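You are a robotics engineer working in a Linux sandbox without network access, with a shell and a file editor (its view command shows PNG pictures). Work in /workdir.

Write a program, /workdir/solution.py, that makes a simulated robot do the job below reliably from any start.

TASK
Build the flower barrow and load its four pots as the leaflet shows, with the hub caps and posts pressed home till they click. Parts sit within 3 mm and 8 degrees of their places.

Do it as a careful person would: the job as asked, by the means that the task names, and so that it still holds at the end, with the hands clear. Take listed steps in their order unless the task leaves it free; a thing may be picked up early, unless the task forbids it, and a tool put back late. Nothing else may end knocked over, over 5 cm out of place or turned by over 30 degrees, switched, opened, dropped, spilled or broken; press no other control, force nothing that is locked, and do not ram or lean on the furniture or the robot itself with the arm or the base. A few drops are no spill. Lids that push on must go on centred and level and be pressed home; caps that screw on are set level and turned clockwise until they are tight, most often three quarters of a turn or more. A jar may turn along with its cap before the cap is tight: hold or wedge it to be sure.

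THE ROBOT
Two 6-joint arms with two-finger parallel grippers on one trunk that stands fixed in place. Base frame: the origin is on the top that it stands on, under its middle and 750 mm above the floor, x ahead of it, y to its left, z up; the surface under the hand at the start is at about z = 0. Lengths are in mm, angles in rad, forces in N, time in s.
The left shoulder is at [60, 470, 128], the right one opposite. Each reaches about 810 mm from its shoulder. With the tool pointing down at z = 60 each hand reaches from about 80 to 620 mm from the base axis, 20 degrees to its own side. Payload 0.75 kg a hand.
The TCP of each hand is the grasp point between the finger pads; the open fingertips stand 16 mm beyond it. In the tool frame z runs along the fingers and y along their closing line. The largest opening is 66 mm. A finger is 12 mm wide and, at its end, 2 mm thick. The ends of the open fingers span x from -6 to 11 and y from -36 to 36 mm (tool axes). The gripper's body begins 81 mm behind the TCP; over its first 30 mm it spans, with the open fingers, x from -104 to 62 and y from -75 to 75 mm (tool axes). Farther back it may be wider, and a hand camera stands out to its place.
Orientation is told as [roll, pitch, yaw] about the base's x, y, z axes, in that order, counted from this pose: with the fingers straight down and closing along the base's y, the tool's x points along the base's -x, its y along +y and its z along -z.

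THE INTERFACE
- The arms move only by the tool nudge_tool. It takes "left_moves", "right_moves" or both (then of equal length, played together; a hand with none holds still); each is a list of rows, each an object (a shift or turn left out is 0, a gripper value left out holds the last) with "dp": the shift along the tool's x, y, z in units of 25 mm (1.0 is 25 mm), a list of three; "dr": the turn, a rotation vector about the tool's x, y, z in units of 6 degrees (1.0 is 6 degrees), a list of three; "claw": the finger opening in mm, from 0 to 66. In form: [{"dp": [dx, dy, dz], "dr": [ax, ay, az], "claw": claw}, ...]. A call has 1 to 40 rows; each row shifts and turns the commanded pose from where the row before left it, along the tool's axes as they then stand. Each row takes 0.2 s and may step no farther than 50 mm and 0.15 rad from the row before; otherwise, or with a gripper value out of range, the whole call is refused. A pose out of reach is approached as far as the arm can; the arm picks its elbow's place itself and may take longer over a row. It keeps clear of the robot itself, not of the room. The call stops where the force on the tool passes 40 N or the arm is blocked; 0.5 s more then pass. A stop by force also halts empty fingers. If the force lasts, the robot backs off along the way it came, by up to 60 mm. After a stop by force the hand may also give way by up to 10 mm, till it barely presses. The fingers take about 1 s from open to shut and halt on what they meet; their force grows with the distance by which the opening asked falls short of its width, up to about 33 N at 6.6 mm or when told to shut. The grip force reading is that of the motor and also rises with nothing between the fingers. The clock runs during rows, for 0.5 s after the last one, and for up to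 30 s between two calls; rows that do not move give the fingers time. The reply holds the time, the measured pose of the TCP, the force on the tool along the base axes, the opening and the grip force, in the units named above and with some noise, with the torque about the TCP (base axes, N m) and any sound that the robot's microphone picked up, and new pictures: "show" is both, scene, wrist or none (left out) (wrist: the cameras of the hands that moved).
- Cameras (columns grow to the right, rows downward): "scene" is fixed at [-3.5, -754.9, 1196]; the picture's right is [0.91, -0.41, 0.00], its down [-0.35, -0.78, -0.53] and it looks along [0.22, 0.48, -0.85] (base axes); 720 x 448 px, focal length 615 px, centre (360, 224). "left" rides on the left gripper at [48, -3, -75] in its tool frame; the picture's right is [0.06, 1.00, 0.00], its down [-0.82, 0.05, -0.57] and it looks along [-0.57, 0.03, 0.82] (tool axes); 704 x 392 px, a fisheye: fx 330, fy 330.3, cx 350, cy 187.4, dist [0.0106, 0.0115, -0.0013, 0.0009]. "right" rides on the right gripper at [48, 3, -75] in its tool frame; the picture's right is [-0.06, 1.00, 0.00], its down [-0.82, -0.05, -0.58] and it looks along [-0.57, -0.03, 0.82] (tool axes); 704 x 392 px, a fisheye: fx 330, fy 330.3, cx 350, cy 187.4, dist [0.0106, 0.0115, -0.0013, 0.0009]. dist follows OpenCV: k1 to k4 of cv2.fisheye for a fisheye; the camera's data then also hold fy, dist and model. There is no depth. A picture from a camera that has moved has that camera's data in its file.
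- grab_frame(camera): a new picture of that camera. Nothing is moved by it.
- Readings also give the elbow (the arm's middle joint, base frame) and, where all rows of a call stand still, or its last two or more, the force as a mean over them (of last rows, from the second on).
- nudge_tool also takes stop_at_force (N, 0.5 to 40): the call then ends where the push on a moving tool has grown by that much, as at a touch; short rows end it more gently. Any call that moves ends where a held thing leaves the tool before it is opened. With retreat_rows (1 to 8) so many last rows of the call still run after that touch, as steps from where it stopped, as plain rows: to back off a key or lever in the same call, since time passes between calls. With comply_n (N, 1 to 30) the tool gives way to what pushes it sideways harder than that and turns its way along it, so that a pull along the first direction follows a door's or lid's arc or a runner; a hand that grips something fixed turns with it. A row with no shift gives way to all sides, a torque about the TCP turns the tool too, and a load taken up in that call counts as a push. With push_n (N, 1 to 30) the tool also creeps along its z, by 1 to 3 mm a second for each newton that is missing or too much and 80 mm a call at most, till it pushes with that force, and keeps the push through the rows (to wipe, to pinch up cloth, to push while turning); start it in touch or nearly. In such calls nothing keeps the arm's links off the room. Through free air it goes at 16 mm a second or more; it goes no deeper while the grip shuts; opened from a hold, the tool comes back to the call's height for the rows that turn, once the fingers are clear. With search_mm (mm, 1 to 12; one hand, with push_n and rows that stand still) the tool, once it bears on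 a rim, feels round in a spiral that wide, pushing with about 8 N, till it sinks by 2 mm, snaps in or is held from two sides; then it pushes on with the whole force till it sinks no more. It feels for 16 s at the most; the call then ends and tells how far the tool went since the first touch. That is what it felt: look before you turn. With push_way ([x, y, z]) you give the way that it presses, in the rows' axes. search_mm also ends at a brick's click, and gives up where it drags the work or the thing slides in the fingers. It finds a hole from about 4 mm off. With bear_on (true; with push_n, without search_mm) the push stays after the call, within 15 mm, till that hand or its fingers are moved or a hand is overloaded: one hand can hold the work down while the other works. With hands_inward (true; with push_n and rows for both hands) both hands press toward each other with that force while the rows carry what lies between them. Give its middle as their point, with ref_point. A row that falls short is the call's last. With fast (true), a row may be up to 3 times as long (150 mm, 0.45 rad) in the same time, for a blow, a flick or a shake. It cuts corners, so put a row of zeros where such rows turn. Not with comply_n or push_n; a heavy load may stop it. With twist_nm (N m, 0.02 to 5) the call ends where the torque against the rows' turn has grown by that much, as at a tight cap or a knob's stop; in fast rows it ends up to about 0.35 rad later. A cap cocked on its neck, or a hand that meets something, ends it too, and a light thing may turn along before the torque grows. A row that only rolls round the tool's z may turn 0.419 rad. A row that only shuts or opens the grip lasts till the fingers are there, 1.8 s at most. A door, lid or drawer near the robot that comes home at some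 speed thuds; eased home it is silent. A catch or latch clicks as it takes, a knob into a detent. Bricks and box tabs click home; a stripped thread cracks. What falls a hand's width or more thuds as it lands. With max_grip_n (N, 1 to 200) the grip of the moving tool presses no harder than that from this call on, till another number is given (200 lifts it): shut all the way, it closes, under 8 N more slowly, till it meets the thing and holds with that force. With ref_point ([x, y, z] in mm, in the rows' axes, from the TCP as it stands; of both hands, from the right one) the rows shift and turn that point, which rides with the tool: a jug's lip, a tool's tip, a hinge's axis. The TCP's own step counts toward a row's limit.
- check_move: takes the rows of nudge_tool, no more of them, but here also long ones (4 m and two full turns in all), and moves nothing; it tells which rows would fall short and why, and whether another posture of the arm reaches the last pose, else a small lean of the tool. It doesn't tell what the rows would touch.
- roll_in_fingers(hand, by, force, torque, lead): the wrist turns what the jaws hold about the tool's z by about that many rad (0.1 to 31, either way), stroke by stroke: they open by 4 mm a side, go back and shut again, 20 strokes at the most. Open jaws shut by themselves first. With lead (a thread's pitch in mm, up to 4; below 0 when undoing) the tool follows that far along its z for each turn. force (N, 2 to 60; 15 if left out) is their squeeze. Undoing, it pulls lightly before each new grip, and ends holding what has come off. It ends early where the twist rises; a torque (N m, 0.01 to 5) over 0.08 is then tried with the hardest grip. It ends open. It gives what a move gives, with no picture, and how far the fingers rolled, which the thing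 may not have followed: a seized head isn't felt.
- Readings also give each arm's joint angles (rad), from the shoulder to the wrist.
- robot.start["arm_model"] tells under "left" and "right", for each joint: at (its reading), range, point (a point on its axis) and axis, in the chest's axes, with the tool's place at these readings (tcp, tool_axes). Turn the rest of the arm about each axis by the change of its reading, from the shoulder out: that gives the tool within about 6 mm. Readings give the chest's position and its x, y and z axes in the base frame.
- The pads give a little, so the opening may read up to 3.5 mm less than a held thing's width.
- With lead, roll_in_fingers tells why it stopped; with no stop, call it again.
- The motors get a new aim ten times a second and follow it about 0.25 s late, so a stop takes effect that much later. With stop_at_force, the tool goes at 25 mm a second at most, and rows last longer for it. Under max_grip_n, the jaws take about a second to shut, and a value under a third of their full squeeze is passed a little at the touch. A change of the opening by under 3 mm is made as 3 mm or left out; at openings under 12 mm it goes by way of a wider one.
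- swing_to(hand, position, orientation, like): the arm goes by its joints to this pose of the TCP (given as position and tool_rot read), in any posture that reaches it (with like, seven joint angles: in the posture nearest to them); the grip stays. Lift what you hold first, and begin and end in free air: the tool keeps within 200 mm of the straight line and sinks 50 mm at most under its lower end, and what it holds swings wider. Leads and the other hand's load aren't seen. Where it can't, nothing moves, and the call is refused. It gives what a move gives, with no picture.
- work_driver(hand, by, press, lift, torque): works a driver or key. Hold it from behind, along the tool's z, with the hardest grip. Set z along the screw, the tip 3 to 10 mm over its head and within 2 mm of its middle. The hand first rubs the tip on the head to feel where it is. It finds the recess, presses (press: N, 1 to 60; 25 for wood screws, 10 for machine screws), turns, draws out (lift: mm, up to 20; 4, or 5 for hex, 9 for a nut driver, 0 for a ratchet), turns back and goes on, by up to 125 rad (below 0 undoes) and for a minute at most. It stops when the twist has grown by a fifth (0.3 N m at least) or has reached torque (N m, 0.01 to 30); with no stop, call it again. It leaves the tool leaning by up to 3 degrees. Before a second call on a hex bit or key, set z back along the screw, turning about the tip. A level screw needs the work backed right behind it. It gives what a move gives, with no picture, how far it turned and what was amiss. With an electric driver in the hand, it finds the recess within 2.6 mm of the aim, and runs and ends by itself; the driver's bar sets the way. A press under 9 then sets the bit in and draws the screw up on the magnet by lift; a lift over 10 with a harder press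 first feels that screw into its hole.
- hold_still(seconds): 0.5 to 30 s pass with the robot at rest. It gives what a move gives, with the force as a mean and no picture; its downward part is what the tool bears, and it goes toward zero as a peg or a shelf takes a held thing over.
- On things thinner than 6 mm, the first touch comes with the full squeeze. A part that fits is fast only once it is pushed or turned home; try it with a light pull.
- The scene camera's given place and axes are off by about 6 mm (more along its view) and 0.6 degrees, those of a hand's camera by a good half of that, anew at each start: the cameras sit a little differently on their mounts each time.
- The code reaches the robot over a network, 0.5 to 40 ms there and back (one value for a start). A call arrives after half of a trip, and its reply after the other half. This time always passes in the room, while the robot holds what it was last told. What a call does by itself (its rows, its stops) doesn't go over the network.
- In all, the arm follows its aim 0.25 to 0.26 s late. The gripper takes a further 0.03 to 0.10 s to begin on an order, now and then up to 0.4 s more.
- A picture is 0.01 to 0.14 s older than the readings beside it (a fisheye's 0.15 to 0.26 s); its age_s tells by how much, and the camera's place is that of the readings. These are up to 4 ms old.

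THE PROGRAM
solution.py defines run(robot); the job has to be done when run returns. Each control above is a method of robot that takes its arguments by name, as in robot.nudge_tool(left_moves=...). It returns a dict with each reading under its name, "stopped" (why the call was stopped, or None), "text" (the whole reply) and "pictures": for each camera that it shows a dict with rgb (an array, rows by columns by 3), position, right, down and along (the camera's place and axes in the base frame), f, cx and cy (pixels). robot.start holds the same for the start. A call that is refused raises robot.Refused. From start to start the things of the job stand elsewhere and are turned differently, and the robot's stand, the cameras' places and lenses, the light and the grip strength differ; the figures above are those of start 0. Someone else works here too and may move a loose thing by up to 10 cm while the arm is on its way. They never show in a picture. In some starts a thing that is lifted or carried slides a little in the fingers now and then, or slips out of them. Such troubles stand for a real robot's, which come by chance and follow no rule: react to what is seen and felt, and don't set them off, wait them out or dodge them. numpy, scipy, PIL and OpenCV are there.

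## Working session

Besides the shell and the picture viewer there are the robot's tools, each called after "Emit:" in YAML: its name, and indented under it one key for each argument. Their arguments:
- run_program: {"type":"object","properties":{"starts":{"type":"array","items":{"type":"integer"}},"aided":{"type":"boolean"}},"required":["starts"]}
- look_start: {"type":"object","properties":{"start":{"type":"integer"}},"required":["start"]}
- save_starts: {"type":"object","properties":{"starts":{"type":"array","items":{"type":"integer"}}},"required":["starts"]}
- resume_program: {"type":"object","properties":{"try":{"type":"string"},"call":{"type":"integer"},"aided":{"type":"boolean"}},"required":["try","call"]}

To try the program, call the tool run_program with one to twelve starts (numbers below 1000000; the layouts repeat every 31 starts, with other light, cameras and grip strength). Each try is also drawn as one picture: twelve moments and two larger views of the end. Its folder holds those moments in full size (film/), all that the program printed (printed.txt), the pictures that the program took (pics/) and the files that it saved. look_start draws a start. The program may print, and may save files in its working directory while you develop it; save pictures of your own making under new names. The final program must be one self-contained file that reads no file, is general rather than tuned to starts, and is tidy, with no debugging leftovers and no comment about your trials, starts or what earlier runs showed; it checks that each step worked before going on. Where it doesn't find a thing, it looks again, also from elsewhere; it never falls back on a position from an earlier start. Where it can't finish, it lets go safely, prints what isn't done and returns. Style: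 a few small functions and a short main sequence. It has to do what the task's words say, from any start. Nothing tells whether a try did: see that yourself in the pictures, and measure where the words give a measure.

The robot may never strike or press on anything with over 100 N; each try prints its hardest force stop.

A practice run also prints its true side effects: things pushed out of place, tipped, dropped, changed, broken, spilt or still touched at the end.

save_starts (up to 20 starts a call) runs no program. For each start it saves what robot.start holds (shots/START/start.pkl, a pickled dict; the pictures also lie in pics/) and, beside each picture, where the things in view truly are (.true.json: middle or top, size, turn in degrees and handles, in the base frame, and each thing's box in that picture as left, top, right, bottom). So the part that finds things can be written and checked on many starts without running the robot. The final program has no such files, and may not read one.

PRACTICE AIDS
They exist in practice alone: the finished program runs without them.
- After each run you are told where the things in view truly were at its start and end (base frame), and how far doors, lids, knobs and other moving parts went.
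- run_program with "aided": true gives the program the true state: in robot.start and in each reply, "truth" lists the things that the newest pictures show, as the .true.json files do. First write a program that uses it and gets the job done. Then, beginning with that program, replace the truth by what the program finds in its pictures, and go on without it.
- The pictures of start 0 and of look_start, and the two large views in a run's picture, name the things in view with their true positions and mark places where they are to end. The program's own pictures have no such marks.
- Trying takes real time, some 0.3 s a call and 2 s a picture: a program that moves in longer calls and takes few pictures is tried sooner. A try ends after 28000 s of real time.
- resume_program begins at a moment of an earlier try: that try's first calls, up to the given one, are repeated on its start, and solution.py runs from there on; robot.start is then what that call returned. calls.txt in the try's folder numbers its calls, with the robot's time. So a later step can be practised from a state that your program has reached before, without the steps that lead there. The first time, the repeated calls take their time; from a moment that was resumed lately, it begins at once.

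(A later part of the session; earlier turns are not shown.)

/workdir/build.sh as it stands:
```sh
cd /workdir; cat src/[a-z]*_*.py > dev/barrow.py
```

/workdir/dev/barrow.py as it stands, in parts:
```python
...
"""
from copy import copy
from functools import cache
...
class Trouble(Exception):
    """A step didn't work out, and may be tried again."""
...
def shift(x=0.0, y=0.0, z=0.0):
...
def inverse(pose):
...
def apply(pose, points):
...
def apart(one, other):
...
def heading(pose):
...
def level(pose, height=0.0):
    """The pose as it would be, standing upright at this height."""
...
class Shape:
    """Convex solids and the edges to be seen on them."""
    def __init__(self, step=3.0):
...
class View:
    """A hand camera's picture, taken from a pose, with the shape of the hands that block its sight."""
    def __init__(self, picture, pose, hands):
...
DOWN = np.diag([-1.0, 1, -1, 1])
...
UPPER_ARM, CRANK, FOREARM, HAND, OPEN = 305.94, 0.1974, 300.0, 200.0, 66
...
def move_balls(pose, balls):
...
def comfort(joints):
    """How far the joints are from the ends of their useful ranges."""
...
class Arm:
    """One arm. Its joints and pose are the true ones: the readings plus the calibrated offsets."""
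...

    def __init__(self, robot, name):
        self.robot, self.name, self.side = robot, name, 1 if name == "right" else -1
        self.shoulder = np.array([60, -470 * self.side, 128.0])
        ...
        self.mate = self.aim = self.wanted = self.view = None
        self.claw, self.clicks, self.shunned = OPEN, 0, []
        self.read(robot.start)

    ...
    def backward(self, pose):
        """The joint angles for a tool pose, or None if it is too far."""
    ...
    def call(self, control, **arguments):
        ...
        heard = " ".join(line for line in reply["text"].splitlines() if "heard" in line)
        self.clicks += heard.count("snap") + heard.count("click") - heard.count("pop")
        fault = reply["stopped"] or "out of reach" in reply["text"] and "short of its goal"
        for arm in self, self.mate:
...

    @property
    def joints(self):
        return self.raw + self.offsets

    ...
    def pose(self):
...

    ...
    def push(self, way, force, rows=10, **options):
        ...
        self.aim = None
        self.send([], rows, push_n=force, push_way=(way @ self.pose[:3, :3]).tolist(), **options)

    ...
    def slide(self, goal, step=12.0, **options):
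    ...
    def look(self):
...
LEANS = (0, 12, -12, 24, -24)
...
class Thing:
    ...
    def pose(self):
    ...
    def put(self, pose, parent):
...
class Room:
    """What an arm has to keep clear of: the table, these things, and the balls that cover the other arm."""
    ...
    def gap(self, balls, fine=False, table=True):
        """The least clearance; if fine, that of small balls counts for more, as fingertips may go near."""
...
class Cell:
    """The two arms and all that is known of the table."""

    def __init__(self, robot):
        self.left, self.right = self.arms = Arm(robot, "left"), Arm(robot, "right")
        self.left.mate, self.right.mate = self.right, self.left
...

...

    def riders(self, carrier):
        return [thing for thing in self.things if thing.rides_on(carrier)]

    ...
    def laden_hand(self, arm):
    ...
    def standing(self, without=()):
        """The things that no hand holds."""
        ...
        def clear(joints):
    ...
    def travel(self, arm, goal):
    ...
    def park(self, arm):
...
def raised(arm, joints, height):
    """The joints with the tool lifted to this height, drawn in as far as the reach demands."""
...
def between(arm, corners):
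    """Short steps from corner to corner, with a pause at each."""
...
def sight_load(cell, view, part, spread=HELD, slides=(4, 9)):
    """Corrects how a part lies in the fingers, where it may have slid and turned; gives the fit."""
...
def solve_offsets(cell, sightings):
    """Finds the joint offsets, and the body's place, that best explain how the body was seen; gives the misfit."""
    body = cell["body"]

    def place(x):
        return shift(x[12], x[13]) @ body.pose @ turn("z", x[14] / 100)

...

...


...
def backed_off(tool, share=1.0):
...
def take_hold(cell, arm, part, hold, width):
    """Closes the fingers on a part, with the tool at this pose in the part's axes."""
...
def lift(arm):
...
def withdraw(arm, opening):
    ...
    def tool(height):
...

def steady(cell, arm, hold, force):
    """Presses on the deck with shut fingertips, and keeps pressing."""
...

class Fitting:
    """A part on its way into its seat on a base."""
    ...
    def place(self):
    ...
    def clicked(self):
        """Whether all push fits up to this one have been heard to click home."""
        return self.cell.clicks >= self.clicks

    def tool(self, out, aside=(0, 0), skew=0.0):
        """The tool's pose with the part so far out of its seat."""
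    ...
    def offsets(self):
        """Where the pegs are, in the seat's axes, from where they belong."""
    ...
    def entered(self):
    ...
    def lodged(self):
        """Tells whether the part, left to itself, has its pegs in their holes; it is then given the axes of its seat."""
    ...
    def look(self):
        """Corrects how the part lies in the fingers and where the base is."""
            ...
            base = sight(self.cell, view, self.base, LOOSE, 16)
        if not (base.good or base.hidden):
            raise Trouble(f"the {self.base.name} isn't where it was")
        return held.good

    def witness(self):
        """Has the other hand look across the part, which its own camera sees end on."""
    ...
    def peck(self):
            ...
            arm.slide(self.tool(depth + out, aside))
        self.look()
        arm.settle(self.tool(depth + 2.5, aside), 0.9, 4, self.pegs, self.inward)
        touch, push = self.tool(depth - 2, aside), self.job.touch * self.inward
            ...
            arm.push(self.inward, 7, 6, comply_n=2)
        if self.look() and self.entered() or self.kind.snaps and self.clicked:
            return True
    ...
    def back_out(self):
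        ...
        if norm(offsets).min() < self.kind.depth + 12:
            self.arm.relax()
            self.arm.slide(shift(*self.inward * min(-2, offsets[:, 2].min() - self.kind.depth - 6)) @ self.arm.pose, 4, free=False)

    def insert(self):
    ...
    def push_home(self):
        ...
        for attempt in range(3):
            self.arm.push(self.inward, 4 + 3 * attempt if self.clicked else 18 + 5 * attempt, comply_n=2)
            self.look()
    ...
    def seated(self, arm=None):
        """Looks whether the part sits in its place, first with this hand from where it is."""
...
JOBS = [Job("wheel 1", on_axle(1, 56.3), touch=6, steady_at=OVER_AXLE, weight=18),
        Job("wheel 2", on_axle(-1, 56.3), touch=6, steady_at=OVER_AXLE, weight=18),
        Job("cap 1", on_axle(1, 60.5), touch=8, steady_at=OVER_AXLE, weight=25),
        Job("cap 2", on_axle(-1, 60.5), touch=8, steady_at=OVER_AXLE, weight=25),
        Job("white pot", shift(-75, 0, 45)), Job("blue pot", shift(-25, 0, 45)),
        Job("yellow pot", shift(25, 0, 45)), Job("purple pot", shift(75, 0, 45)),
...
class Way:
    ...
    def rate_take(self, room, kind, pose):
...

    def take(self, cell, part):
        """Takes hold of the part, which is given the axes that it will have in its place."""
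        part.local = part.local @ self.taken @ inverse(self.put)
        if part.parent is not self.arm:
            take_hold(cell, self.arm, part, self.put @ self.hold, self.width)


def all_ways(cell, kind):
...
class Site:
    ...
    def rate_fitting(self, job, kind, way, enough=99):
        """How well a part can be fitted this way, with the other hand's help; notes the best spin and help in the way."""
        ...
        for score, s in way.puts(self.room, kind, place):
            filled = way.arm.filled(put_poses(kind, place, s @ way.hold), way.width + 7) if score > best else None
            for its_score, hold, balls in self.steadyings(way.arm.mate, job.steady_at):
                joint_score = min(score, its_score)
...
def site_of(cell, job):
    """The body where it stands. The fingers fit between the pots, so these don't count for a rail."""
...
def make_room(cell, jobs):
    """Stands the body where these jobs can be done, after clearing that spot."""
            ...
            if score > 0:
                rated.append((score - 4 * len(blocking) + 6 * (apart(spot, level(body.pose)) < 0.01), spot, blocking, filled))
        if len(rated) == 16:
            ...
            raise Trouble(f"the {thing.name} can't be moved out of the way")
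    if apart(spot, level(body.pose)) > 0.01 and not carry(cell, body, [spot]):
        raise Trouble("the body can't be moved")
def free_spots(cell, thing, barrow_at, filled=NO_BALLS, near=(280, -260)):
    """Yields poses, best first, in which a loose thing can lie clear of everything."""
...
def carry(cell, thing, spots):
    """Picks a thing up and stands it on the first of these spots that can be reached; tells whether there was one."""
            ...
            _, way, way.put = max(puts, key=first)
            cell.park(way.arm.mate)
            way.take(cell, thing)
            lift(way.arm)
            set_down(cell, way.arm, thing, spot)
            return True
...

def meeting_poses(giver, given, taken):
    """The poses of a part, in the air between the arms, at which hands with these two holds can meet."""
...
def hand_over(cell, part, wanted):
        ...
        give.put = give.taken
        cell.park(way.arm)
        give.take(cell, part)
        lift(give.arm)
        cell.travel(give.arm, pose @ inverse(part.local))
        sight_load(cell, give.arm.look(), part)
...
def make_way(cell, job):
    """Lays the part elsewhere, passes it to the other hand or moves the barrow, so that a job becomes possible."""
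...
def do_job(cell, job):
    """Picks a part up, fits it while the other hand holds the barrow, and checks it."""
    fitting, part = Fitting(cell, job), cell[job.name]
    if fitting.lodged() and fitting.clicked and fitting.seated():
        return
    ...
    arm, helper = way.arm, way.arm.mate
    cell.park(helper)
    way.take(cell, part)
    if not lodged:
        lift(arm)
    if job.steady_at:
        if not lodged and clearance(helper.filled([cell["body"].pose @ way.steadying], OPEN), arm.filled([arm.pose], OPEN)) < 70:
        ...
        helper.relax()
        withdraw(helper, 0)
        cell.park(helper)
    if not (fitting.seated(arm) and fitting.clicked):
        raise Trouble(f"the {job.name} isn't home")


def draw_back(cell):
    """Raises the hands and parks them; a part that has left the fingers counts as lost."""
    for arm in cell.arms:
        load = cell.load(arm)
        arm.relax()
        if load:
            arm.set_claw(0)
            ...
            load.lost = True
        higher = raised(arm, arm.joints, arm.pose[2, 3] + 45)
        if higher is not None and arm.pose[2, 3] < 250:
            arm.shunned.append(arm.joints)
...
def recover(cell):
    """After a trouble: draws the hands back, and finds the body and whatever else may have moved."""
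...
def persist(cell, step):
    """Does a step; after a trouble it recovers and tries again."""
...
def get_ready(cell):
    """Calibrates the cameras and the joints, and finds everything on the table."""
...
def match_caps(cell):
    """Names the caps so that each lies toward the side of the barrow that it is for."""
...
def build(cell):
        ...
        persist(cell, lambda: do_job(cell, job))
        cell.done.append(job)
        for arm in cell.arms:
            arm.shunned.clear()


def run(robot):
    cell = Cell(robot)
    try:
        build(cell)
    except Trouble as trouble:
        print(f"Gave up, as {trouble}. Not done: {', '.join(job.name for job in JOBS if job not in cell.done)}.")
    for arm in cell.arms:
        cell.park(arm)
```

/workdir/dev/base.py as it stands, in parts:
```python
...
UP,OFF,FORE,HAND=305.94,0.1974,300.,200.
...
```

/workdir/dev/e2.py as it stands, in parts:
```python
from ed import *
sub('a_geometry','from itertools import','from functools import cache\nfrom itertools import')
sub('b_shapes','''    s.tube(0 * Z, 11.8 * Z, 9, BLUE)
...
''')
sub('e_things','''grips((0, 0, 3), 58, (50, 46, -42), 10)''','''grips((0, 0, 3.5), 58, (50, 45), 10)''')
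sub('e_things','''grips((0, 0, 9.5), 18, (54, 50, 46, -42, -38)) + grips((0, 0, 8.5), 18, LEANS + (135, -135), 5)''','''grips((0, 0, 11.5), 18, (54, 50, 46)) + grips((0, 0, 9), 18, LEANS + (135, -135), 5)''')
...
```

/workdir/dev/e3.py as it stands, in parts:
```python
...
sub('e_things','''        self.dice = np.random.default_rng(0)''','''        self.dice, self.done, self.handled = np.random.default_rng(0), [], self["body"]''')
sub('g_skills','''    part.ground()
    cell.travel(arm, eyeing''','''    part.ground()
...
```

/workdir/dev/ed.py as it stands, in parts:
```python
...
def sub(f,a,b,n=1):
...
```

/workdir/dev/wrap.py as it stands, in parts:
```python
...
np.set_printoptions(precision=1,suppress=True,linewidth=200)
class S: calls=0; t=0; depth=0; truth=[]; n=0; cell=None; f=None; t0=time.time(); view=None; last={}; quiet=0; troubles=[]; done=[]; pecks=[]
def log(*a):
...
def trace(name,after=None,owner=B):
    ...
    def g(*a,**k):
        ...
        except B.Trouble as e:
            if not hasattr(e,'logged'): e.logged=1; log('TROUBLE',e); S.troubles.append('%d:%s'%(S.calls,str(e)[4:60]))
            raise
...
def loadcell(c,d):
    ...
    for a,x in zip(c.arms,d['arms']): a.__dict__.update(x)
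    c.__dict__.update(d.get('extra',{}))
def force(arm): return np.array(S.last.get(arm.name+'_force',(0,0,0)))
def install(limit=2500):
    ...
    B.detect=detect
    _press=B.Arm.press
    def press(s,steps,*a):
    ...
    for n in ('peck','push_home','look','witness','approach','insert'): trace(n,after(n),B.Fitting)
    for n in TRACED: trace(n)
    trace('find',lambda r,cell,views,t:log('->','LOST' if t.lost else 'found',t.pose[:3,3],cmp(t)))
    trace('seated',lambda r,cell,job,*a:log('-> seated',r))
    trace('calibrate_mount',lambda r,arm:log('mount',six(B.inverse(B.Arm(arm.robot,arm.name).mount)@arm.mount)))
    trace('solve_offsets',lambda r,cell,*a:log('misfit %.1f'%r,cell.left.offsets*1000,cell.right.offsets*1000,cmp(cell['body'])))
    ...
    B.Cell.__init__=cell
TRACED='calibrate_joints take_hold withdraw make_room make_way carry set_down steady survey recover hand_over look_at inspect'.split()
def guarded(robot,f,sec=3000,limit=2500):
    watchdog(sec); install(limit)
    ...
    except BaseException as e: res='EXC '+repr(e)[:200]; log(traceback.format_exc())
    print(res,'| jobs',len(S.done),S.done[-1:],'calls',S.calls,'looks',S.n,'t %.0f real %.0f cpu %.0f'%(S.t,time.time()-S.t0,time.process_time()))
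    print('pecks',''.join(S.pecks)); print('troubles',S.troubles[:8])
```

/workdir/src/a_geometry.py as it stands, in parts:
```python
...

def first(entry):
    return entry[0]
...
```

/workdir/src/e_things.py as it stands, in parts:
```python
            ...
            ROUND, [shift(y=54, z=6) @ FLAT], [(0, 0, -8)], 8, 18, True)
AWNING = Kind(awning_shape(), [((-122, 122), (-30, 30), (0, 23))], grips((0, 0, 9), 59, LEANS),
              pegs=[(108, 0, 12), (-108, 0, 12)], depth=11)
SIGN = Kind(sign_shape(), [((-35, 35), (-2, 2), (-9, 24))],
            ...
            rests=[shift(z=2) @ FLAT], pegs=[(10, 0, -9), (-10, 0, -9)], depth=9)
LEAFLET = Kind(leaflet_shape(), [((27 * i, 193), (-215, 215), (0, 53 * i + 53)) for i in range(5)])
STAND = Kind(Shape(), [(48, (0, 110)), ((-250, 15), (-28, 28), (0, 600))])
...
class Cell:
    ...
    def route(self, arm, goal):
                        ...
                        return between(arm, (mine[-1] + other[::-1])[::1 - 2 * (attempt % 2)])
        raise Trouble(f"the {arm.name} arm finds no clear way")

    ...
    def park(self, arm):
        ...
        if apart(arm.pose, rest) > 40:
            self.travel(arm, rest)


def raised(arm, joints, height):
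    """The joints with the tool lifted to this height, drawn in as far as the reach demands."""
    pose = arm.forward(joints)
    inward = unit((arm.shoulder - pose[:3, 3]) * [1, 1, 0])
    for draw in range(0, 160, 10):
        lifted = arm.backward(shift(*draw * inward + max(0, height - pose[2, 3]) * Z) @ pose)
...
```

```bash
cd /workdir/dev; cat > e4.py <<'E'
from ed import *
sub('d_arm','push_way=(way @ self.pose[:3, :3])','push_way=(way @ self.told[:3, :3])')
sub('d_arm','''    def __init__(self, robot, name):
        self.robot, self.name, self.side = robot, name,''','''    def __init__(self, robot, name, clicks):
        self.robot, self.name, self.side = robot, name,''')
sub('d_arm','self.claw, self.clicks, self.shunned = OPEN, 0, []','self.claw, self.clicks, self.shunned = OPEN, clicks, []')
sub('d_arm','''        self.clicks += heard.count("snap") + heard.count("click") - heard.count("pop")
''','''        self.clicks += [self.name] * (heard.count("snap") + heard.count("click"))
        del self.clicks[:heard.count("pop")]
''')
sub('e_things','''        self.left, self.right = self.arms = Arm(robot, "left"), Arm(robot, "right")''','''        self.clicks = []
        self.left, self.right = self.arms = Arm(robot, "left", self.clicks), Arm(robot, "right", self.clicks)''')
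between('e_things','''    @property
    def clicks(self):''','''    def riders(''','')
sub('e_things','''"""The two arms and all that is known of the table."""''','''"""The two arms and all that is known of the table; clicks has an entry for each push fit that was heard to go home."""''')
sub('g_skills','return self.cell.clicks >= self.clicks','return len(self.cell.clicks) >= self.clicks')
sub('g_skills','4 + 3 * attempt if self.clicked else 18 + 5 * attempt','18 + 5 * attempt if self.kind.snaps or not self.clicked else 4 + 3 * attempt')
sub('g_skills','''        if not (base.good or base.hidden):
            raise Trouble(f"the {self.base.name} isn't where it was")
        return held.good
''','''        if not (base.good or base.hidden):
            raise Trouble(f"the {self.base.name} isn't where it was")
        if held.quality < 0.3:
            raise Trouble(f"the {self.part.name} lies askew in the fingers")
''')
sub('g_skills','''        if self.look() and self.entered() or self.kind.snaps and self.clicked:''','''        self.look()
        if self.entered() or self.kind.snaps and self.clicked:''')
sub('g_skills','''def steady(cell''','''def shed(cell, arm):
    """Lowers what a hand holds onto a free spot till it touches, and lets go; the thing then counts as lost."""
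    thing, hand, room = cell.load(arm), cell.laden_hand(arm), Room(cell.standing())
    tools = [shift(x, -y * arm.side, hand[:, 2].max() + 30) @ DOWN for x, y in product(range(200, 450, 40), range(100, 450, 40))]
    cell.travel(arm, max(tools, key=lambda tool: min(90, room.gap(move_balls(tool, hand), table=False)) - apart(tool, arm.pose) / 50))
    arm.push(-Z, 4, 14)
    arm.relax()
    thing.put(level(thing.pose), None)
    thing.lost = True
    withdraw(arm, OPEN)


def steady(cell''')
sub('h_plans','''    def take(self, cell, part):
        """Takes hold of the part, which is given the axes that it will have in its place."""
        part.local = part.local @ self.taken @ inverse(self.put)
        if part.parent is not self.arm:
            take_hold(cell, self.arm, part, self.put @ self.hold, self.width)
''','''    def take(self, cell, part, lodged=False):
        """Takes the part, unless it is lodged out of where it is, and gives it the axes that it will have in its place."""
        part.local = part.local @ self.taken @ inverse(self.put)
        cell.park(self.arm.mate)
        if part.parent is not self.arm:
            take_hold(cell, self.arm, part, self.put @ self.hold, self.width)
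            if not lodged:
                lift(self.arm)
''')
sub('h_plans','''            cell.park(way.arm.mate)
            way.take(cell, thing)
            lift(way.arm)
''','''            way.take(cell, thing)
''')
sub('h_plans','''        cell.park(way.arm)
        give.take(cell, part)
        lift(give.arm)
''','''        give.take(cell, part)
''')
sub('h_plans','''    if apart(spot, level(body.pose)) > 0.01 and not''','''    if (body.parent or apart(spot, level(body.pose)) > 0.01) and not''')
sub('h_plans','''def meeting_poses(''','''def empty_hands(cell, but=None):
    """Puts down whatever else the hands hold."""
    for arm in cell.arms:
        load = cell.load(arm)
        if load not in (None, but) and not carry(cell, load, free_spots(cell, load, cell["body"].pose)):
            shed(cell, arm)


def meeting_poses(''')
sub('h_plans','''    body = cell["body"]
    things, takers, rated =''','''    body = cell["body"]
    empty_hands(cell, body)
    things, takers, rated =''')
sub('i_main','''    cell.park(helper)
    way.take(cell, part)
    if not lodged:
        lift(arm)
''','''    way.take(cell, part, lodged)
''')
sub('i_main','''    if fitting.lodged() and fitting.clicked and fitting.seated():''','''    empty_hands(cell, part)
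    if fitting.lodged() and fitting.clicked and fitting.seated():''')
sub('i_main','''        higher = raised(arm, arm.joints, arm.pose[2, 3] + 45)
''','''        higher = arm.backward(backed_off(arm.pose))
        higher = higher if comfort(higher) > -0.05 else raised(arm, arm.joints, arm.pose[2, 3] + 45)
''')
sub('i_main','''    draw_back(cell)
    doubtful =''','''    draw_back(cell)
    for arm in cell.arms:
        if cell.load(arm) and sight_load(cell, arm.look(), cell.load(arm)).quality < 0.4:
            shed(cell, arm)
            cell.park(arm)
    doubtful =''')
sub('i_main','''        cell.done.append(job)
''','''        cell.done.append(job)
        del cell.clicks[Fitting(cell, job).clicks:]
''')
between('i_main','def run(robot):',None,'''def run(robot):
    cell = Cell(robot)
    try:
        build(cell)
    except Trouble as trouble:
        print(f"Gave up, as {trouble}. Not done: {', '.join(job.name for job in JOBS if job not in cell.done)}.")
    for step in draw_back, empty_hands, draw_back:
        with suppress(Trouble):
            step(cell)
''')
sub('a_geometry','from copy import copy','from contextlib import suppress\nfrom copy import copy')
sub('i_main','''        arm.relax()
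        if load:
            arm.set_claw(0)''','''        arm.relax()
        if load:
            arm.set_claw(0)''')

W='/workdir/dev/wrap.py'
between(W,'''    _press=B.Arm.press''','''    for n in TRACED''','''    def offs(s):
        if S.fitting and S.fitting.part.parent is s: log('   offsets',*S.fitting.offsets(),'mateF',force(s.mate))
    _press=B.Arm.press
    def press(s,steps,*a):
        s.goal=steps[-1]
        try: _press(s,steps,*a)
        finally: s.goal=None
        offs(s)
    B.Arm.press=press; S.fitting=None
    _push=B.Arm.push
    def push(s,way,f,*a,**k):
        p=s.pose
        try: _push(s,way,f,*a,**k)
        finally: log('PUSH',s.name[0],f,'moved',B.apply(s.pose,B.PINCH)-B.apply(p,B.PINCH),'rot',six(B.inverse(p)@s.pose)[3:],'F',force(s)); offs(s)
    B.Arm.push=push
    _relax=B.Arm.relax
    def relax(s):
        p=s.pose; _relax(s); log('relax',s.name[0],'moved',B.apply(s.pose,B.PINCH)-B.apply(p,B.PINCH),'F',force(s),'REFUSED' if s.aim is s.told else '')
    B.Arm.relax=relax
    def after(n):
        def g(r,s,*a):
            S.fitting=s; log('->',n,r,'offsets',*s.offsets())
            if n=='peck': S.pecks.append(s.part.name[0].upper() if r else s.part.name[0])
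        return g
    for n in ('peck','push_home','look','witness','approach','seated','back_out'): trace(n,after(n),B.Fitting)
''')
sub(W,"""    trace('seated',lambda r,cell,job,*a:log('-> seated',r))\n""","")
sub(W,"B.Arm(arm.robot,arm.name)","B.Arm(arm.robot,arm.name,[])")
sub(W,"recover hand_over look_at inspect","recover hand_over look_at shed")
sub(W,"""    c.__dict__.update(d.get('extra',{}))""","""    c.__dict__.update(d.get('extra',{}))
    for a in c.arms: a.clicks=c.clicks""")
sub(W,"def guarded(","""def build_on(cell,first=0):
    \"\"\"dev main: goes on after a job that fails\"\"\"
    if not first:
        B.get_ready(cell); B.persist(cell,lambda:B.make_room(cell,B.JOBS)); B.match_caps(cell)
    for job in B.JOBS[first:]:
        try: B.persist(cell,lambda:B.do_job(cell,job))
        except B.Trouble as e:
            S.failed.append(job.name); log('GIVE UP',job.name)
            if len(S.failed)>1: return
            B.draw_back(cell); B.empty_hands(cell); B.recover(cell)
        cell.clicks[:]=['x']*B.Fitting(cell,job).clicks; cell.done.append(job)
        for a in cell.arms: a.shunned.clear()
def guarded(""")
sub(W,"troubles=[];","troubles=[]; failed=[];")
sub(W,"S.done[-1:],","'failed',S.failed,")
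sub(W,"S.troubles[:8]","S.troubles[:12]")
sub(W,"str(e)[4:60]","str(e)[4:50]")
E
python e4.py; sh ../build.sh
cat > dry.py <<'E'
import os; os.environ['OMP_NUM_THREADS']='1'; os.environ['OPENBLAS_NUM_THREADS']='1'
import sys,time,pickle,numpy as np,traceback
import barrow as B, world, pk
class R: pass
def follow(s,path,**k):
    s.raw=path[-1].copy(); s.calls+=1; s.rows+=len(path)
def set_claw(s,w,**k): s.claw=w; s.width=w or s.expect
B.Arm.follow=follow; B.Arm.set_claw=set_claw; B.Arm.look=lambda s:s.view; B.Arm.calls=0; B.Arm.rows=0; B.Arm.expect=0; B.Arm.relax=lambda s:None
B.Arm.push=lambda *a,**k:None
class F: good=True; quality=1; hidden=False
for n in ('sight','sight_load'): setattr(B,n,lambda *a,**k:F)
class G: good=False
B.search=lambda *a:G
B.Fitting.clicked=True
def peck(s):
    for out in (11,7.5,4.5,-s.kind.depth): s.arm.slide(s.tool(s.kind.depth+out))
    return True
B.Fitting.peck=peck
_p=B.take_hold
def pick(cell,arm,part,hold,width):
    arm.expect=width; out.append(arm.name[0].upper()+':'+part.name.replace(' ','')); _p(cell,arm,part,hold,width); arm.expect=0
B.take_hold=pick
_s=B.set_down
def sd(cell,arm,t,spot): out.append('->(%d,%d,%d)'%(*spot[:2,3],np.degrees(B.heading(spot)))); _s(cell,arm,t,spot)
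B.set_down=sd
_st=B.steady
def st(cell,arm,hold,f): p=B.apply(hold,B.PINCH); out.append('[%d,%d/%d]'%(round(p[0]),round(p[1]),round(np.degrees(np.arccos(-hold[2,2]))))); _st(cell,arm,hold,f)
B.steady=st
def setup(s):
    r=R(); r.start=pickle.load(open(f'/workdir/shots/{s}/start.pkl','rb')); cell=B.Cell(r); world.populate(cell,s)
    for a in cell.arms: a.view=B.View(r.start['pictures'][a.name],np.eye(4),B.Shape()); cell.park(a)
    return cell
out=[]
def short(out): return ' '.join(o for i,o in enumerate(out) if o[0]=='-' or o[0]=='[' and o[1:3]!='10' or (i+1<len(out) and out[i+1][0]=='-') or o[0]=='L' and o[2:5] not in('whe','rai','pos','sig') or o[0]=='R' and o[2:5] in('whe','rai','pos','sig') or i==len(out)-1)
if __name__=='__main__':
  for s in ([int(a) for a in sys.argv[1:]] or range(31)):
    out=[]; t=time.time(); t1=0
    try:
        cell=setup(s); B.make_room(cell,B.JOBS); B.match_caps(cell); t1=time.time()-t
        for j in B.JOBS: B.do_job(cell,j)
        res='OK'
    except B.Trouble as e: res='FAIL '+str(e)+' @'+'>'.join(f.name for f in traceback.extract_tb(e.__traceback__)[1:])
    print(s,'%.0f/%.0fs'%(t1,time.time()-t),res,short(out),flush=True)
E
(timeout 550 python dry.py $(seq 0 2 30) > /tmp/d0.txt 2>&1 &) ; timeout 550 python dry.py $(seq 1 2 29) > /tmp/d1.txt 2>&1; sleep 15; cat /tmp/d0.txt /tmp/d1.txt
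```

```text
0 8/11s OK L:body ->(230,-10,-30) [-50,0/0] [0,0/38] R:cap1 ->(270,135,0) L:cap1 [-50,0/0] [-50,0/0] L:sign
2 9/12s OK R:yellowpot ->(120,-215,0) R:body ->(230,10,165) R:wheel1 [0,0/38] [0,0/38] [-50,0/0] R:cap2 ->(370,135,0) L:cap2 [-50,0/0] L:sign
4 8/11s OK R:body ->(230,-10,0) [0,0/38] R:wheel2 [0,0/38] L:cap1 [-50,0/0] [-50,0/0] L:sign
6 8/11s OK R:cap1 ->(245,-190,0) R:body ->(210,-10,-14) [0,0/38] [0,0/38] L:cap1 [-50,0/0] [-50,0/0] L:sign
8 10/13s OK R:cap2 ->(195,-215,0) R:body ->(230,-10,-165) R:wheel1 [0,0/38] [0,0/38] [-50,0/0] L:cap2 [-50,0/0] L:sign
10 8/10s OK [0,0/38] [0,0/38] L:cap1 [-50,0/0] [-50,0/0] L:sign
12 10/13s OK R:whitepot ->(245,-215,0) R:bluepot ->(445,-290,0) R:body ->(230,-10,-165) R:wheel1 [0,0/38] [0,0/38] [-50,0/0] R:cap2 ->(195,135,0) L:cap2 [-50,0/0] L:sign
14 8/11s OK R:yellowpot ->(270,-265,0) L:body ->(210,10,-14) [0,0/38] [0,0/38] L:cap1 [-50,0/0] [-50,0/0] L:sign
16 8/11s OK L:body ->(210,-10,-14) [0,0/38] [0,0/38] L:cap1 [-50,0/0] [-50,0/0] L:sign
18 12/14s OK R:bluepot ->(295,-365,0) R:body ->(250,-10,165) R:wheel1 [0,0/38] [0,0/38] [-50,0/20] L:cap2 [-50,0/0] L:sign
20 10/11s FAIL the left arm finds no clear way @do_job>fit>insert>approach>travel>route R:awning ->(370,-340,90) [-50,-22/20]
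22 8/11s OK R:bluepot ->(270,-265,0) R:purplepot ->(295,-165,0) L:body ->(210,-10,-14) [0,0/38] [0,0/38] L:cap1 ->(120,160,0) L:cap1 [-50,0/0] [-50,0/0] L:sign
24 8/11s OK R:bluepot ->(495,-440,0) R:body ->(230,10,165) R:wheel1 [0,0/38] [0,0/38] [-50,0/0] L:cap2 [-50,0/0] L:sign
26 7/10s OK R:yellowpot ->(145,-315,0) R:body ->(250,-10,180) R:wheel1 [0,0/38] [0,0/38] [-50,0/20] R:cap2 ->(145,185,0) L:cap2 [-50,0/0] L:bluepot L:sign
28 7/10s FAIL there is no way to fit the awning @do_job L:body ->(230,10,165) R:wheel1 [0,0/38] [0,0/38] [-50,0/0] R:cap2 ->(195,160,0) L:cap2 [-50,0/0] L:post2
30 7/11s OK L:body ->(230,-10,-14) [0,0/38] [0,0/38] R:cap1 ->(145,160,0) L:cap1 [-50,0/0] [-50,0/0] L:sign
1 8/11s OK L:body ->(210,-10,-14) [0,0/38] [0,0/38] L:cap1 [-50,0/0] [-50,0/0] L:sign
3 9/12s OK R:bluepot ->(320,-340,0) R:cap2 ->(320,-215,0) L:body ->(230,10,-150) [0,0/38] [0,0/38] [-50,0/0] L:cap2 [-50,0/20] L:sign
5 8/12s OK R:bluepot ->(420,-290,0) R:cap1 ->(195,-340,0) R:body ->(190,-50,-30) [0,0/38] R:wheel2 [0,0/38] R:cap1 ->(170,160,0) L:cap1 [-50,0/0] [-50,0/0] R:sign
7 8/12s OK R:body ->(250,-30,165) R:wheel1 [0,0/38] [0,0/38] [-50,0/20] L:cap2 [-50,0/0] L:sign
9 25/29s OK L:body ->(210,-10,-14) [0,0/38] [0,0/38] R:cap1 ->(120,160,0) L:cap1 [-50,0/0] [-50,0/0] L:sign
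11 8/11s OK R:body ->(230,10,165) R:wheel1 [0,0/38] [0,0/38] [-50,0/0] L:cap2 [-50,0/0] L:bluepot L:sign
13 8/12s OK L:body ->(210,10,-14) [0,0/38] [0,0/38] R:cap1 ->(220,160,0) L:cap1 [-50,0/0] [-50,0/0] L:sign
15 11/13s FAIL there is no way to fit the awning @do_job R:wheel1 [0,0/38] [-50,22/0] [-50,0/38] L:cap2 [-50,22/0] R:rail1 R:rail2 R:post1 L:post2
17 8/11s OK R:purplepot ->(195,-290,0) R:body ->(230,-10,-30) [0,0/38] [0,0/38] R:cap1 ->(195,185,0) L:cap1 [-50,0/0] [-50,0/0] L:sign
19 9/12s OK R:awning ->(120,-165,0) R:wheel1 [0,0/38] [0,0/38] [-50,0/20] R:cap2 ->(120,-65,0) L:cap2 [-50,22/0] L:sign
21 10/13s OK L:body ->(250,-10,165) R:wheel1 [0,0/38] [-50,0/0] [-50,0/20] L:cap2 [-50,0/0] L:sign
23 8/11s OK R:bluepot ->(320,-240,0) L:body ->(230,-10,-30) [0,0/38] [0,0/38] L:cap1 [-50,0/0] [-50,0/0] L:sign
25 11/14s OK L:body ->(210,-10,-14) [0,0/38] [0,0/38] R:cap1 ->(120,210,0) L:cap1 [-50,0/0] [-50,0/0] L:sign
27 8/12s OK R:cap2 ->(245,-265,0) L:body ->(230,-10,-30) [0,0/38] [0,0/38] R:cap1 ->(195,185,0) L:cap1 [-50,0/20] [-50,0/0] L:purplepot L:sign
29 8/11s OK L:body ->(230,10,-150) [0,0/38] [-50,0/20] [-50,0/0] L:cap2 ->(170,160,0) L:cap2 [-50,0/20] L:sign
```

```bash
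cd /workdir/dev; cat > t1.py <<'E'
import dry,sys,numpy as np,barrow as B
np.set_printoptions(precision=1,suppress=True)
for s in (28,15):
    cell=dry.setup(s); B.make_room(cell,B.JOBS); B.match_caps(cell)
    for j in B.JOBS[:12]: B.do_job(cell,j)
    j=B.JOBS[12]; p=cell['awning']; site=B.site_of(cell,j)
    print(s,'awning',p.pose[:2,3],np.degrees(B.heading(p.pose)),'body',cell['body'].pose[:2,3],np.degrees(B.heading(cell['body'].pose)),'leaf',cell['leaflet'].pose[:2,3])
    room=B.Room(cell.standing([p]))
    for w in B.all_ways(cell,p.kind): print(w.arm.name,w.drawback,'take %.1f put %.1f'%(w.rate_take(room,p.kind,p.pose),site.rate_fitting(j,p.kind,w)))
    B.make_way(cell,j); print(dry.out[-4:], p.pose[:2,3], cell['body'].pose[:2,3])
E
python t1.py
```

```text
28 awning [ 447. -204.] -89.0 body [230.  10.] 165.0 leaf [501.1   0. ]
left 0.0 take -1.0 put 27.8
left 2.4 take -1.0 put 31.4
left 2.4 take -1.0 put 31.4
left 4.8 take -1.0 put 31.2
left 4.8 take -1.0 put 31.2
right 0.0 take -1.0 put 23.6
right 2.4 take -1.0 put 24.9
right 2.4 take -1.0 put 25.2
right 4.8 take -1.0 put 26.5
right 4.8 take -1.0 put 26.8
['L:rail2', 'L:post1', '[104,26/20]', 'L:post2'] [ 447. -204.] [230.  10.]
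15 awning [ 545. -273.] 174.0 body [377.9 -76.8] -174.0 leaf [525.4   0. ]
left 0.0 take -1.0 put -1.0
left 2.4 take -1.0 put -1.0
left 2.4 take -1.0 put -1.0
left 4.8 take -1.0 put -1.0
left 4.8 take -1.0 put -1.0
right 0.0 take -1.0 put 25.7
right 2.4 take -1.0 put 31.4
right 2.4 take -1.0 put 31.4
right 4.8 take -1.0 put 31.2
right 4.8 take -1.0 put 31.2
['R:rail2', 'R:post1', '[104,-26/20]', 'L:post2'] [ 545. -273.] [377.9 -76.8]
```

```bash
cd /workdir/dev; cat > e5.py <<'E'
from ed import *
sub('e_things','''[((27 * i, 193), (-215, 215), (0, 53 * i + 53)) for i in range(5)]''','''[((15 * i, 193), (-213, 213), (0, 29 * i + 29)) for i in range(9)]''')
sub('e_things','''grips((0, 0, 9), 59, LEANS),
              pegs''','''
              [way for x in (0, 45, -45, 85, -85) for way in grips((x, 0, 9), 59, LEANS, abs(x) / 3)], pegs''')
sub('e_things','(0, 23))], \n','(0, 23))],\n')
E
python e5.py; sh ../build.sh; cat > t1.py <<'E'
import dry,sys,numpy as np,barrow as B
np.set_printoptions(precision=2,suppress=True)
_r=B.Cell.route
def route(cell,arm,goal):
    try: return _r(cell,arm,goal)
    except B.Trouble:
        room,hand=cell.room(arm),cell.laden_hand(arm)
        print('body',cell['body'].pose[:2,3],np.degrees(B.heading(cell['body'].pose)))
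        for q in (arm.joints,goal): print(q,arm.forward(q)[:3,3],arm.forward(q)[:3,2],room.gap(arm.balls(q,hand)),B.comfort(q))
        m=arm.mate; print(m.joints,m.pose[:3,3],m.pose[:3,2])
        for h in (110,160,210,260):
            q=B.raised(arm,goal,h); print(h,None if q is None else (arm.forward(q)[:3,3],room.gap(arm.balls(q,hand))))
        raise
B.Cell.route=route
cell=dry.setup(20); B.make_room(cell,B.JOBS); B.match_caps(cell)
B.do_job(cell,B.JOBS[0])
E
python t1.py 2>&1 | grep -v "^  "
```

```text
body [279.61  80.47] 159.0
[0.25 0.34 1.78 0.43 1.59 0.58] [345.18 312.66  82.18] [-0.58 -0.28 -0.77] 27.003426166475137 0.525734067900739
[ 1.42  1.05  0.7  -0.93  1.77 -0.23] [292.27 -27.81  66.37] [ 0.74  0.41 -0.54] -3.296970477089385 0.10390376793357348
[ 1.1   0.77  0.94  0.04  1.08 -0.12] [334.    82.65  71.04] [ 0.12  0.32 -0.94]
110 (array([292.27, -27.81, 110.  ]), np.float64(-7.555252953881556))
160 (array([288.04, -18.75, 160.  ]), np.float64(-56.286604737356654))
210 (array([283.82,  -9.69, 210.  ]), np.float64(-53.272096184521786))
260 (array([275.36,   8.44, 260.  ]), np.float64(-46.254337180901615))
Traceback (most recent call last):
barrow.Trouble: the left arm finds no clear way
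```

```bash
cd /workdir/dev; cat > e6.py <<'E'
from ed import *
sub('h_plans','''            filled = way.arm.filled(put_poses(kind, place, s @ way.hold), way.width + 7) if score > best else None
''','''            if score > best:
                tools = put_poses(kind, place, s @ way.hold)
                filled = way.arm.filled(tools, way.width + 7)
                filled = np.vstack([filled, move_balls(backed_off(tools[0], 3) @ inverse(tools[0]), filled[-len(filled) // 3:])])
''')
E
python e6.py; sh ../build.sh; (timeout 550 python dry.py $(seq 0 2 30) > /tmp/d0.txt 2>&1 &) ; timeout 550 python dry.py $(seq 1 2 29) > /tmp/d1.txt 2>&1; sleep 20; cat /tmp/d0.txt /tmp/d1.txt | cut -c1-200 | grep -v "OK.*0,0/38. .*0,0/38"; cat /tmp/d0.txt /tmp/d1.txt | grep -c OK
```

```text
0 8/12s OK L:body ->(230,-10,-30) [-50,0/0] [0,0/38] R:cap1 ->(270,135,0) L:cap1 [-50,0/0] [-50,0/0] L:sign
20 10/11s FAIL the left arm finds no clear way @do_job>fit>insert>approach>travel>route R:awning ->(370,-340,90) [-50,-22/20]
7 8/11s FAIL the right arm finds no clear way @do_job>park>travel>route R:body ->(210,-10,150) R:wheel1 [0,0/38] R:wheel2 [0,0/38] [-50,0/20] L:cap2 [-50,0/0] [104,26/0]
17 9/12s OK R:purplepot ->(195,-290,0) R:body ->(230,-10,-30) [-50,0/0] [0,0/38] R:cap1 ->(195,185,0) L:cap1 [-50,0/0] [-50,0/0] L:sign
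21 11/14s OK L:body ->(250,-10,165) R:wheel1 [0,0/38] [-50,0/0] [-50,0/20] L:cap2 [-50,0/0] L:sign
29 9/12s OK L:body ->(230,10,-150) [0,0/38] [-50,0/20] [-50,0/0] L:cap2 ->(170,160,0) L:cap2 [-50,0/20] L:sign
29
```

```bash
cd /workdir/dev; cat > e7.py <<'E'
from ed import *
sub('a_geometry','''def first(entry):''','''class NoWay(Trouble):
    """An arm can't get past what is round it."""


def first(entry):''')
sub('e_things','raise Trouble(f"the {arm.name} arm finds no clear way")','raise NoWay(f"the {arm.name} arm finds no clear way")')
sub('e_things','''            self.travel(arm, rest)
''','''            self.travel(arm, rest)

    def park_both(self):
        with suppress(NoWay):
            self.park(self.right)
        self.park(self.left)
        self.park(self.right)
''')
sub('i_main','''        withdraw(helper, 0)
        cell.park(helper)
    if not (fitting.seated(arm) and fitting.clicked):
        raise Trouble(f"the {job.name} isn't home")
''','''        withdraw(helper, 0)
    if not (fitting.seated(arm) and fitting.clicked):
        raise Trouble(f"the {job.name} isn't home")
    if job.steady_at:
        cell.park_both()
''')
sub('i_main','''    for arm in cell.arms:
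        cell.park(arm)


def recover''','''    cell.park_both()


def recover''')
sub('h_plans','+ 6 * (apart(spot','+ 2 * (apart(spot')
sub('/workdir/dev/dry.py',"""; _st(cell,arm,hold,f)
""","""; _st(cell,arm,hold,f)
_fit=B.Fitting.let_go
def lg(s):
    if s.job.steady_at:
        w=lambda a:B.apply(a.pose,(0,0,-200))[1]; out.append('[dy %d]'%(w(s.cell.left)-w(s.cell.right)))
    _fit(s)
B.Fitting.let_go=lg
""")
E
python e7.py; sh ../build.sh; (timeout 550 python dry.py 0 2 4 6 20 10 12> /tmp/d0.txt 2>&1 &) ; timeout 550 python dry.py 1 3 5 7 15 19 21 > /tmp/d1.txt 2>&1; sleep 5; cat /tmp/d0.txt /tmp/d1.txt | cut -c1-250
```

```text
0 8/11s OK L:body ->(230,-10,-30) [-50,0/0] [dy 114] [0,0/38] [dy 46] R:cap1 ->(270,135,0) L:cap1 [-50,0/0] [dy 171] [-50,0/0] [dy 170] [dy 143] L:sign
2 9/12s OK R:yellowpot ->(120,-215,0) R:body ->(230,10,165) R:wheel1 [0,0/38] [dy 103] [0,0/38] [dy 105] [-50,0/0] [dy 254] R:cap2 ->(370,135,0) L:cap2 [-50,0/0] [dy 215] [dy 71] L:sign
4 7/10s OK R:body ->(230,-10,0) [0,0/38] [dy 150] R:wheel2 [0,0/38] [dy 150] L:cap1 [-50,0/0] [dy 201] [-50,0/0] [dy 198] [dy 79] L:sign
6 8/10s OK R:cap1 ->(245,-190,0) R:body ->(210,-10,-14) [0,0/38] [dy 182] [0,0/38] [dy -4] L:cap1 [-50,0/0] [dy 254] [-50,0/0] [dy 168] [dy 74] L:sign
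20 10/14s OK R:awning ->(345,-390,90) L:body ->(230,30,180) [0,0/38] [dy -56] [0,0/38] [dy 150] [-50,0/20] [dy 247] R:cap2 ->(120,160,0) L:cap2 [-50,22/0] [dy 220] L:whitepot [dy 28] L:sign
10 8/12s OK L:body ->(230,10,0) [0,0/38] [dy 150] R:wheel2 [0,0/38] [dy 150] R:cap1 ->(120,160,0) L:cap1 [-50,0/0] [dy 198] [-50,0/0] [dy 198] [dy 79] L:sign
1 8/11s OK L:body ->(210,-10,-14) [0,0/38] [dy 182] [0,0/38] [dy -4] L:cap1 [-50,0/0] [dy 183] [-50,0/0] [dy 168] [dy 74] L:sign
3 9/12s OK R:bluepot ->(320,-340,0) R:cap2 ->(320,-215,0) L:body ->(230,10,-150) [0,0/38] [dy 46] [0,0/38] [dy 144] [-50,0/0] [dy 185] L:cap2 [-50,0/20] [dy 199] [dy 143] L:sign
5 7/10s OK R:bluepot ->(420,-290,0) R:cap1 ->(195,-340,0) R:body ->(190,-50,-30) [0,0/38] [dy 144] R:wheel2 [0,0/38] [dy 57] R:cap1 ->(170,160,0) L:cap1 [-50,0/0] [dy 171] [-50,0/0] [dy 148] [dy 143] R:sign
7 8/11s OK R:body ->(210,-10,150) R:wheel1 [0,0/38] [dy 144] R:wheel2 [0,0/38] [dy 46] [-50,0/20] [dy 192] L:cap2 [-50,0/0] [dy 201] [dy -51] L:sign
15 11/14s OK R:wheel1 [0,0/38] [dy 134] [-50,22/0] [dy 227] [-50,0/38] [dy 277] L:cap2 [-50,22/0] [dy 282] R:rail1 R:rail2 R:post1 [dy 59] R:sign
19 11/14s OK R:awning ->(120,-165,0) R:wheel1 [0,0/38] [dy 91] [0,0/38] [dy 18] [-50,0/20] [dy 272] R:cap2 ->(120,-65,0) L:cap2 [-50,22/0] [dy 276] [dy 12] L:sign
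21 13/16s OK L:body ->(250,-10,165) R:wheel1 [0,0/38] [dy 103] [-50,0/0] [dy 191] [-50,0/20] [dy 281] L:cap2 [-50,0/0] [dy 192] [dy 84] L:sign
```

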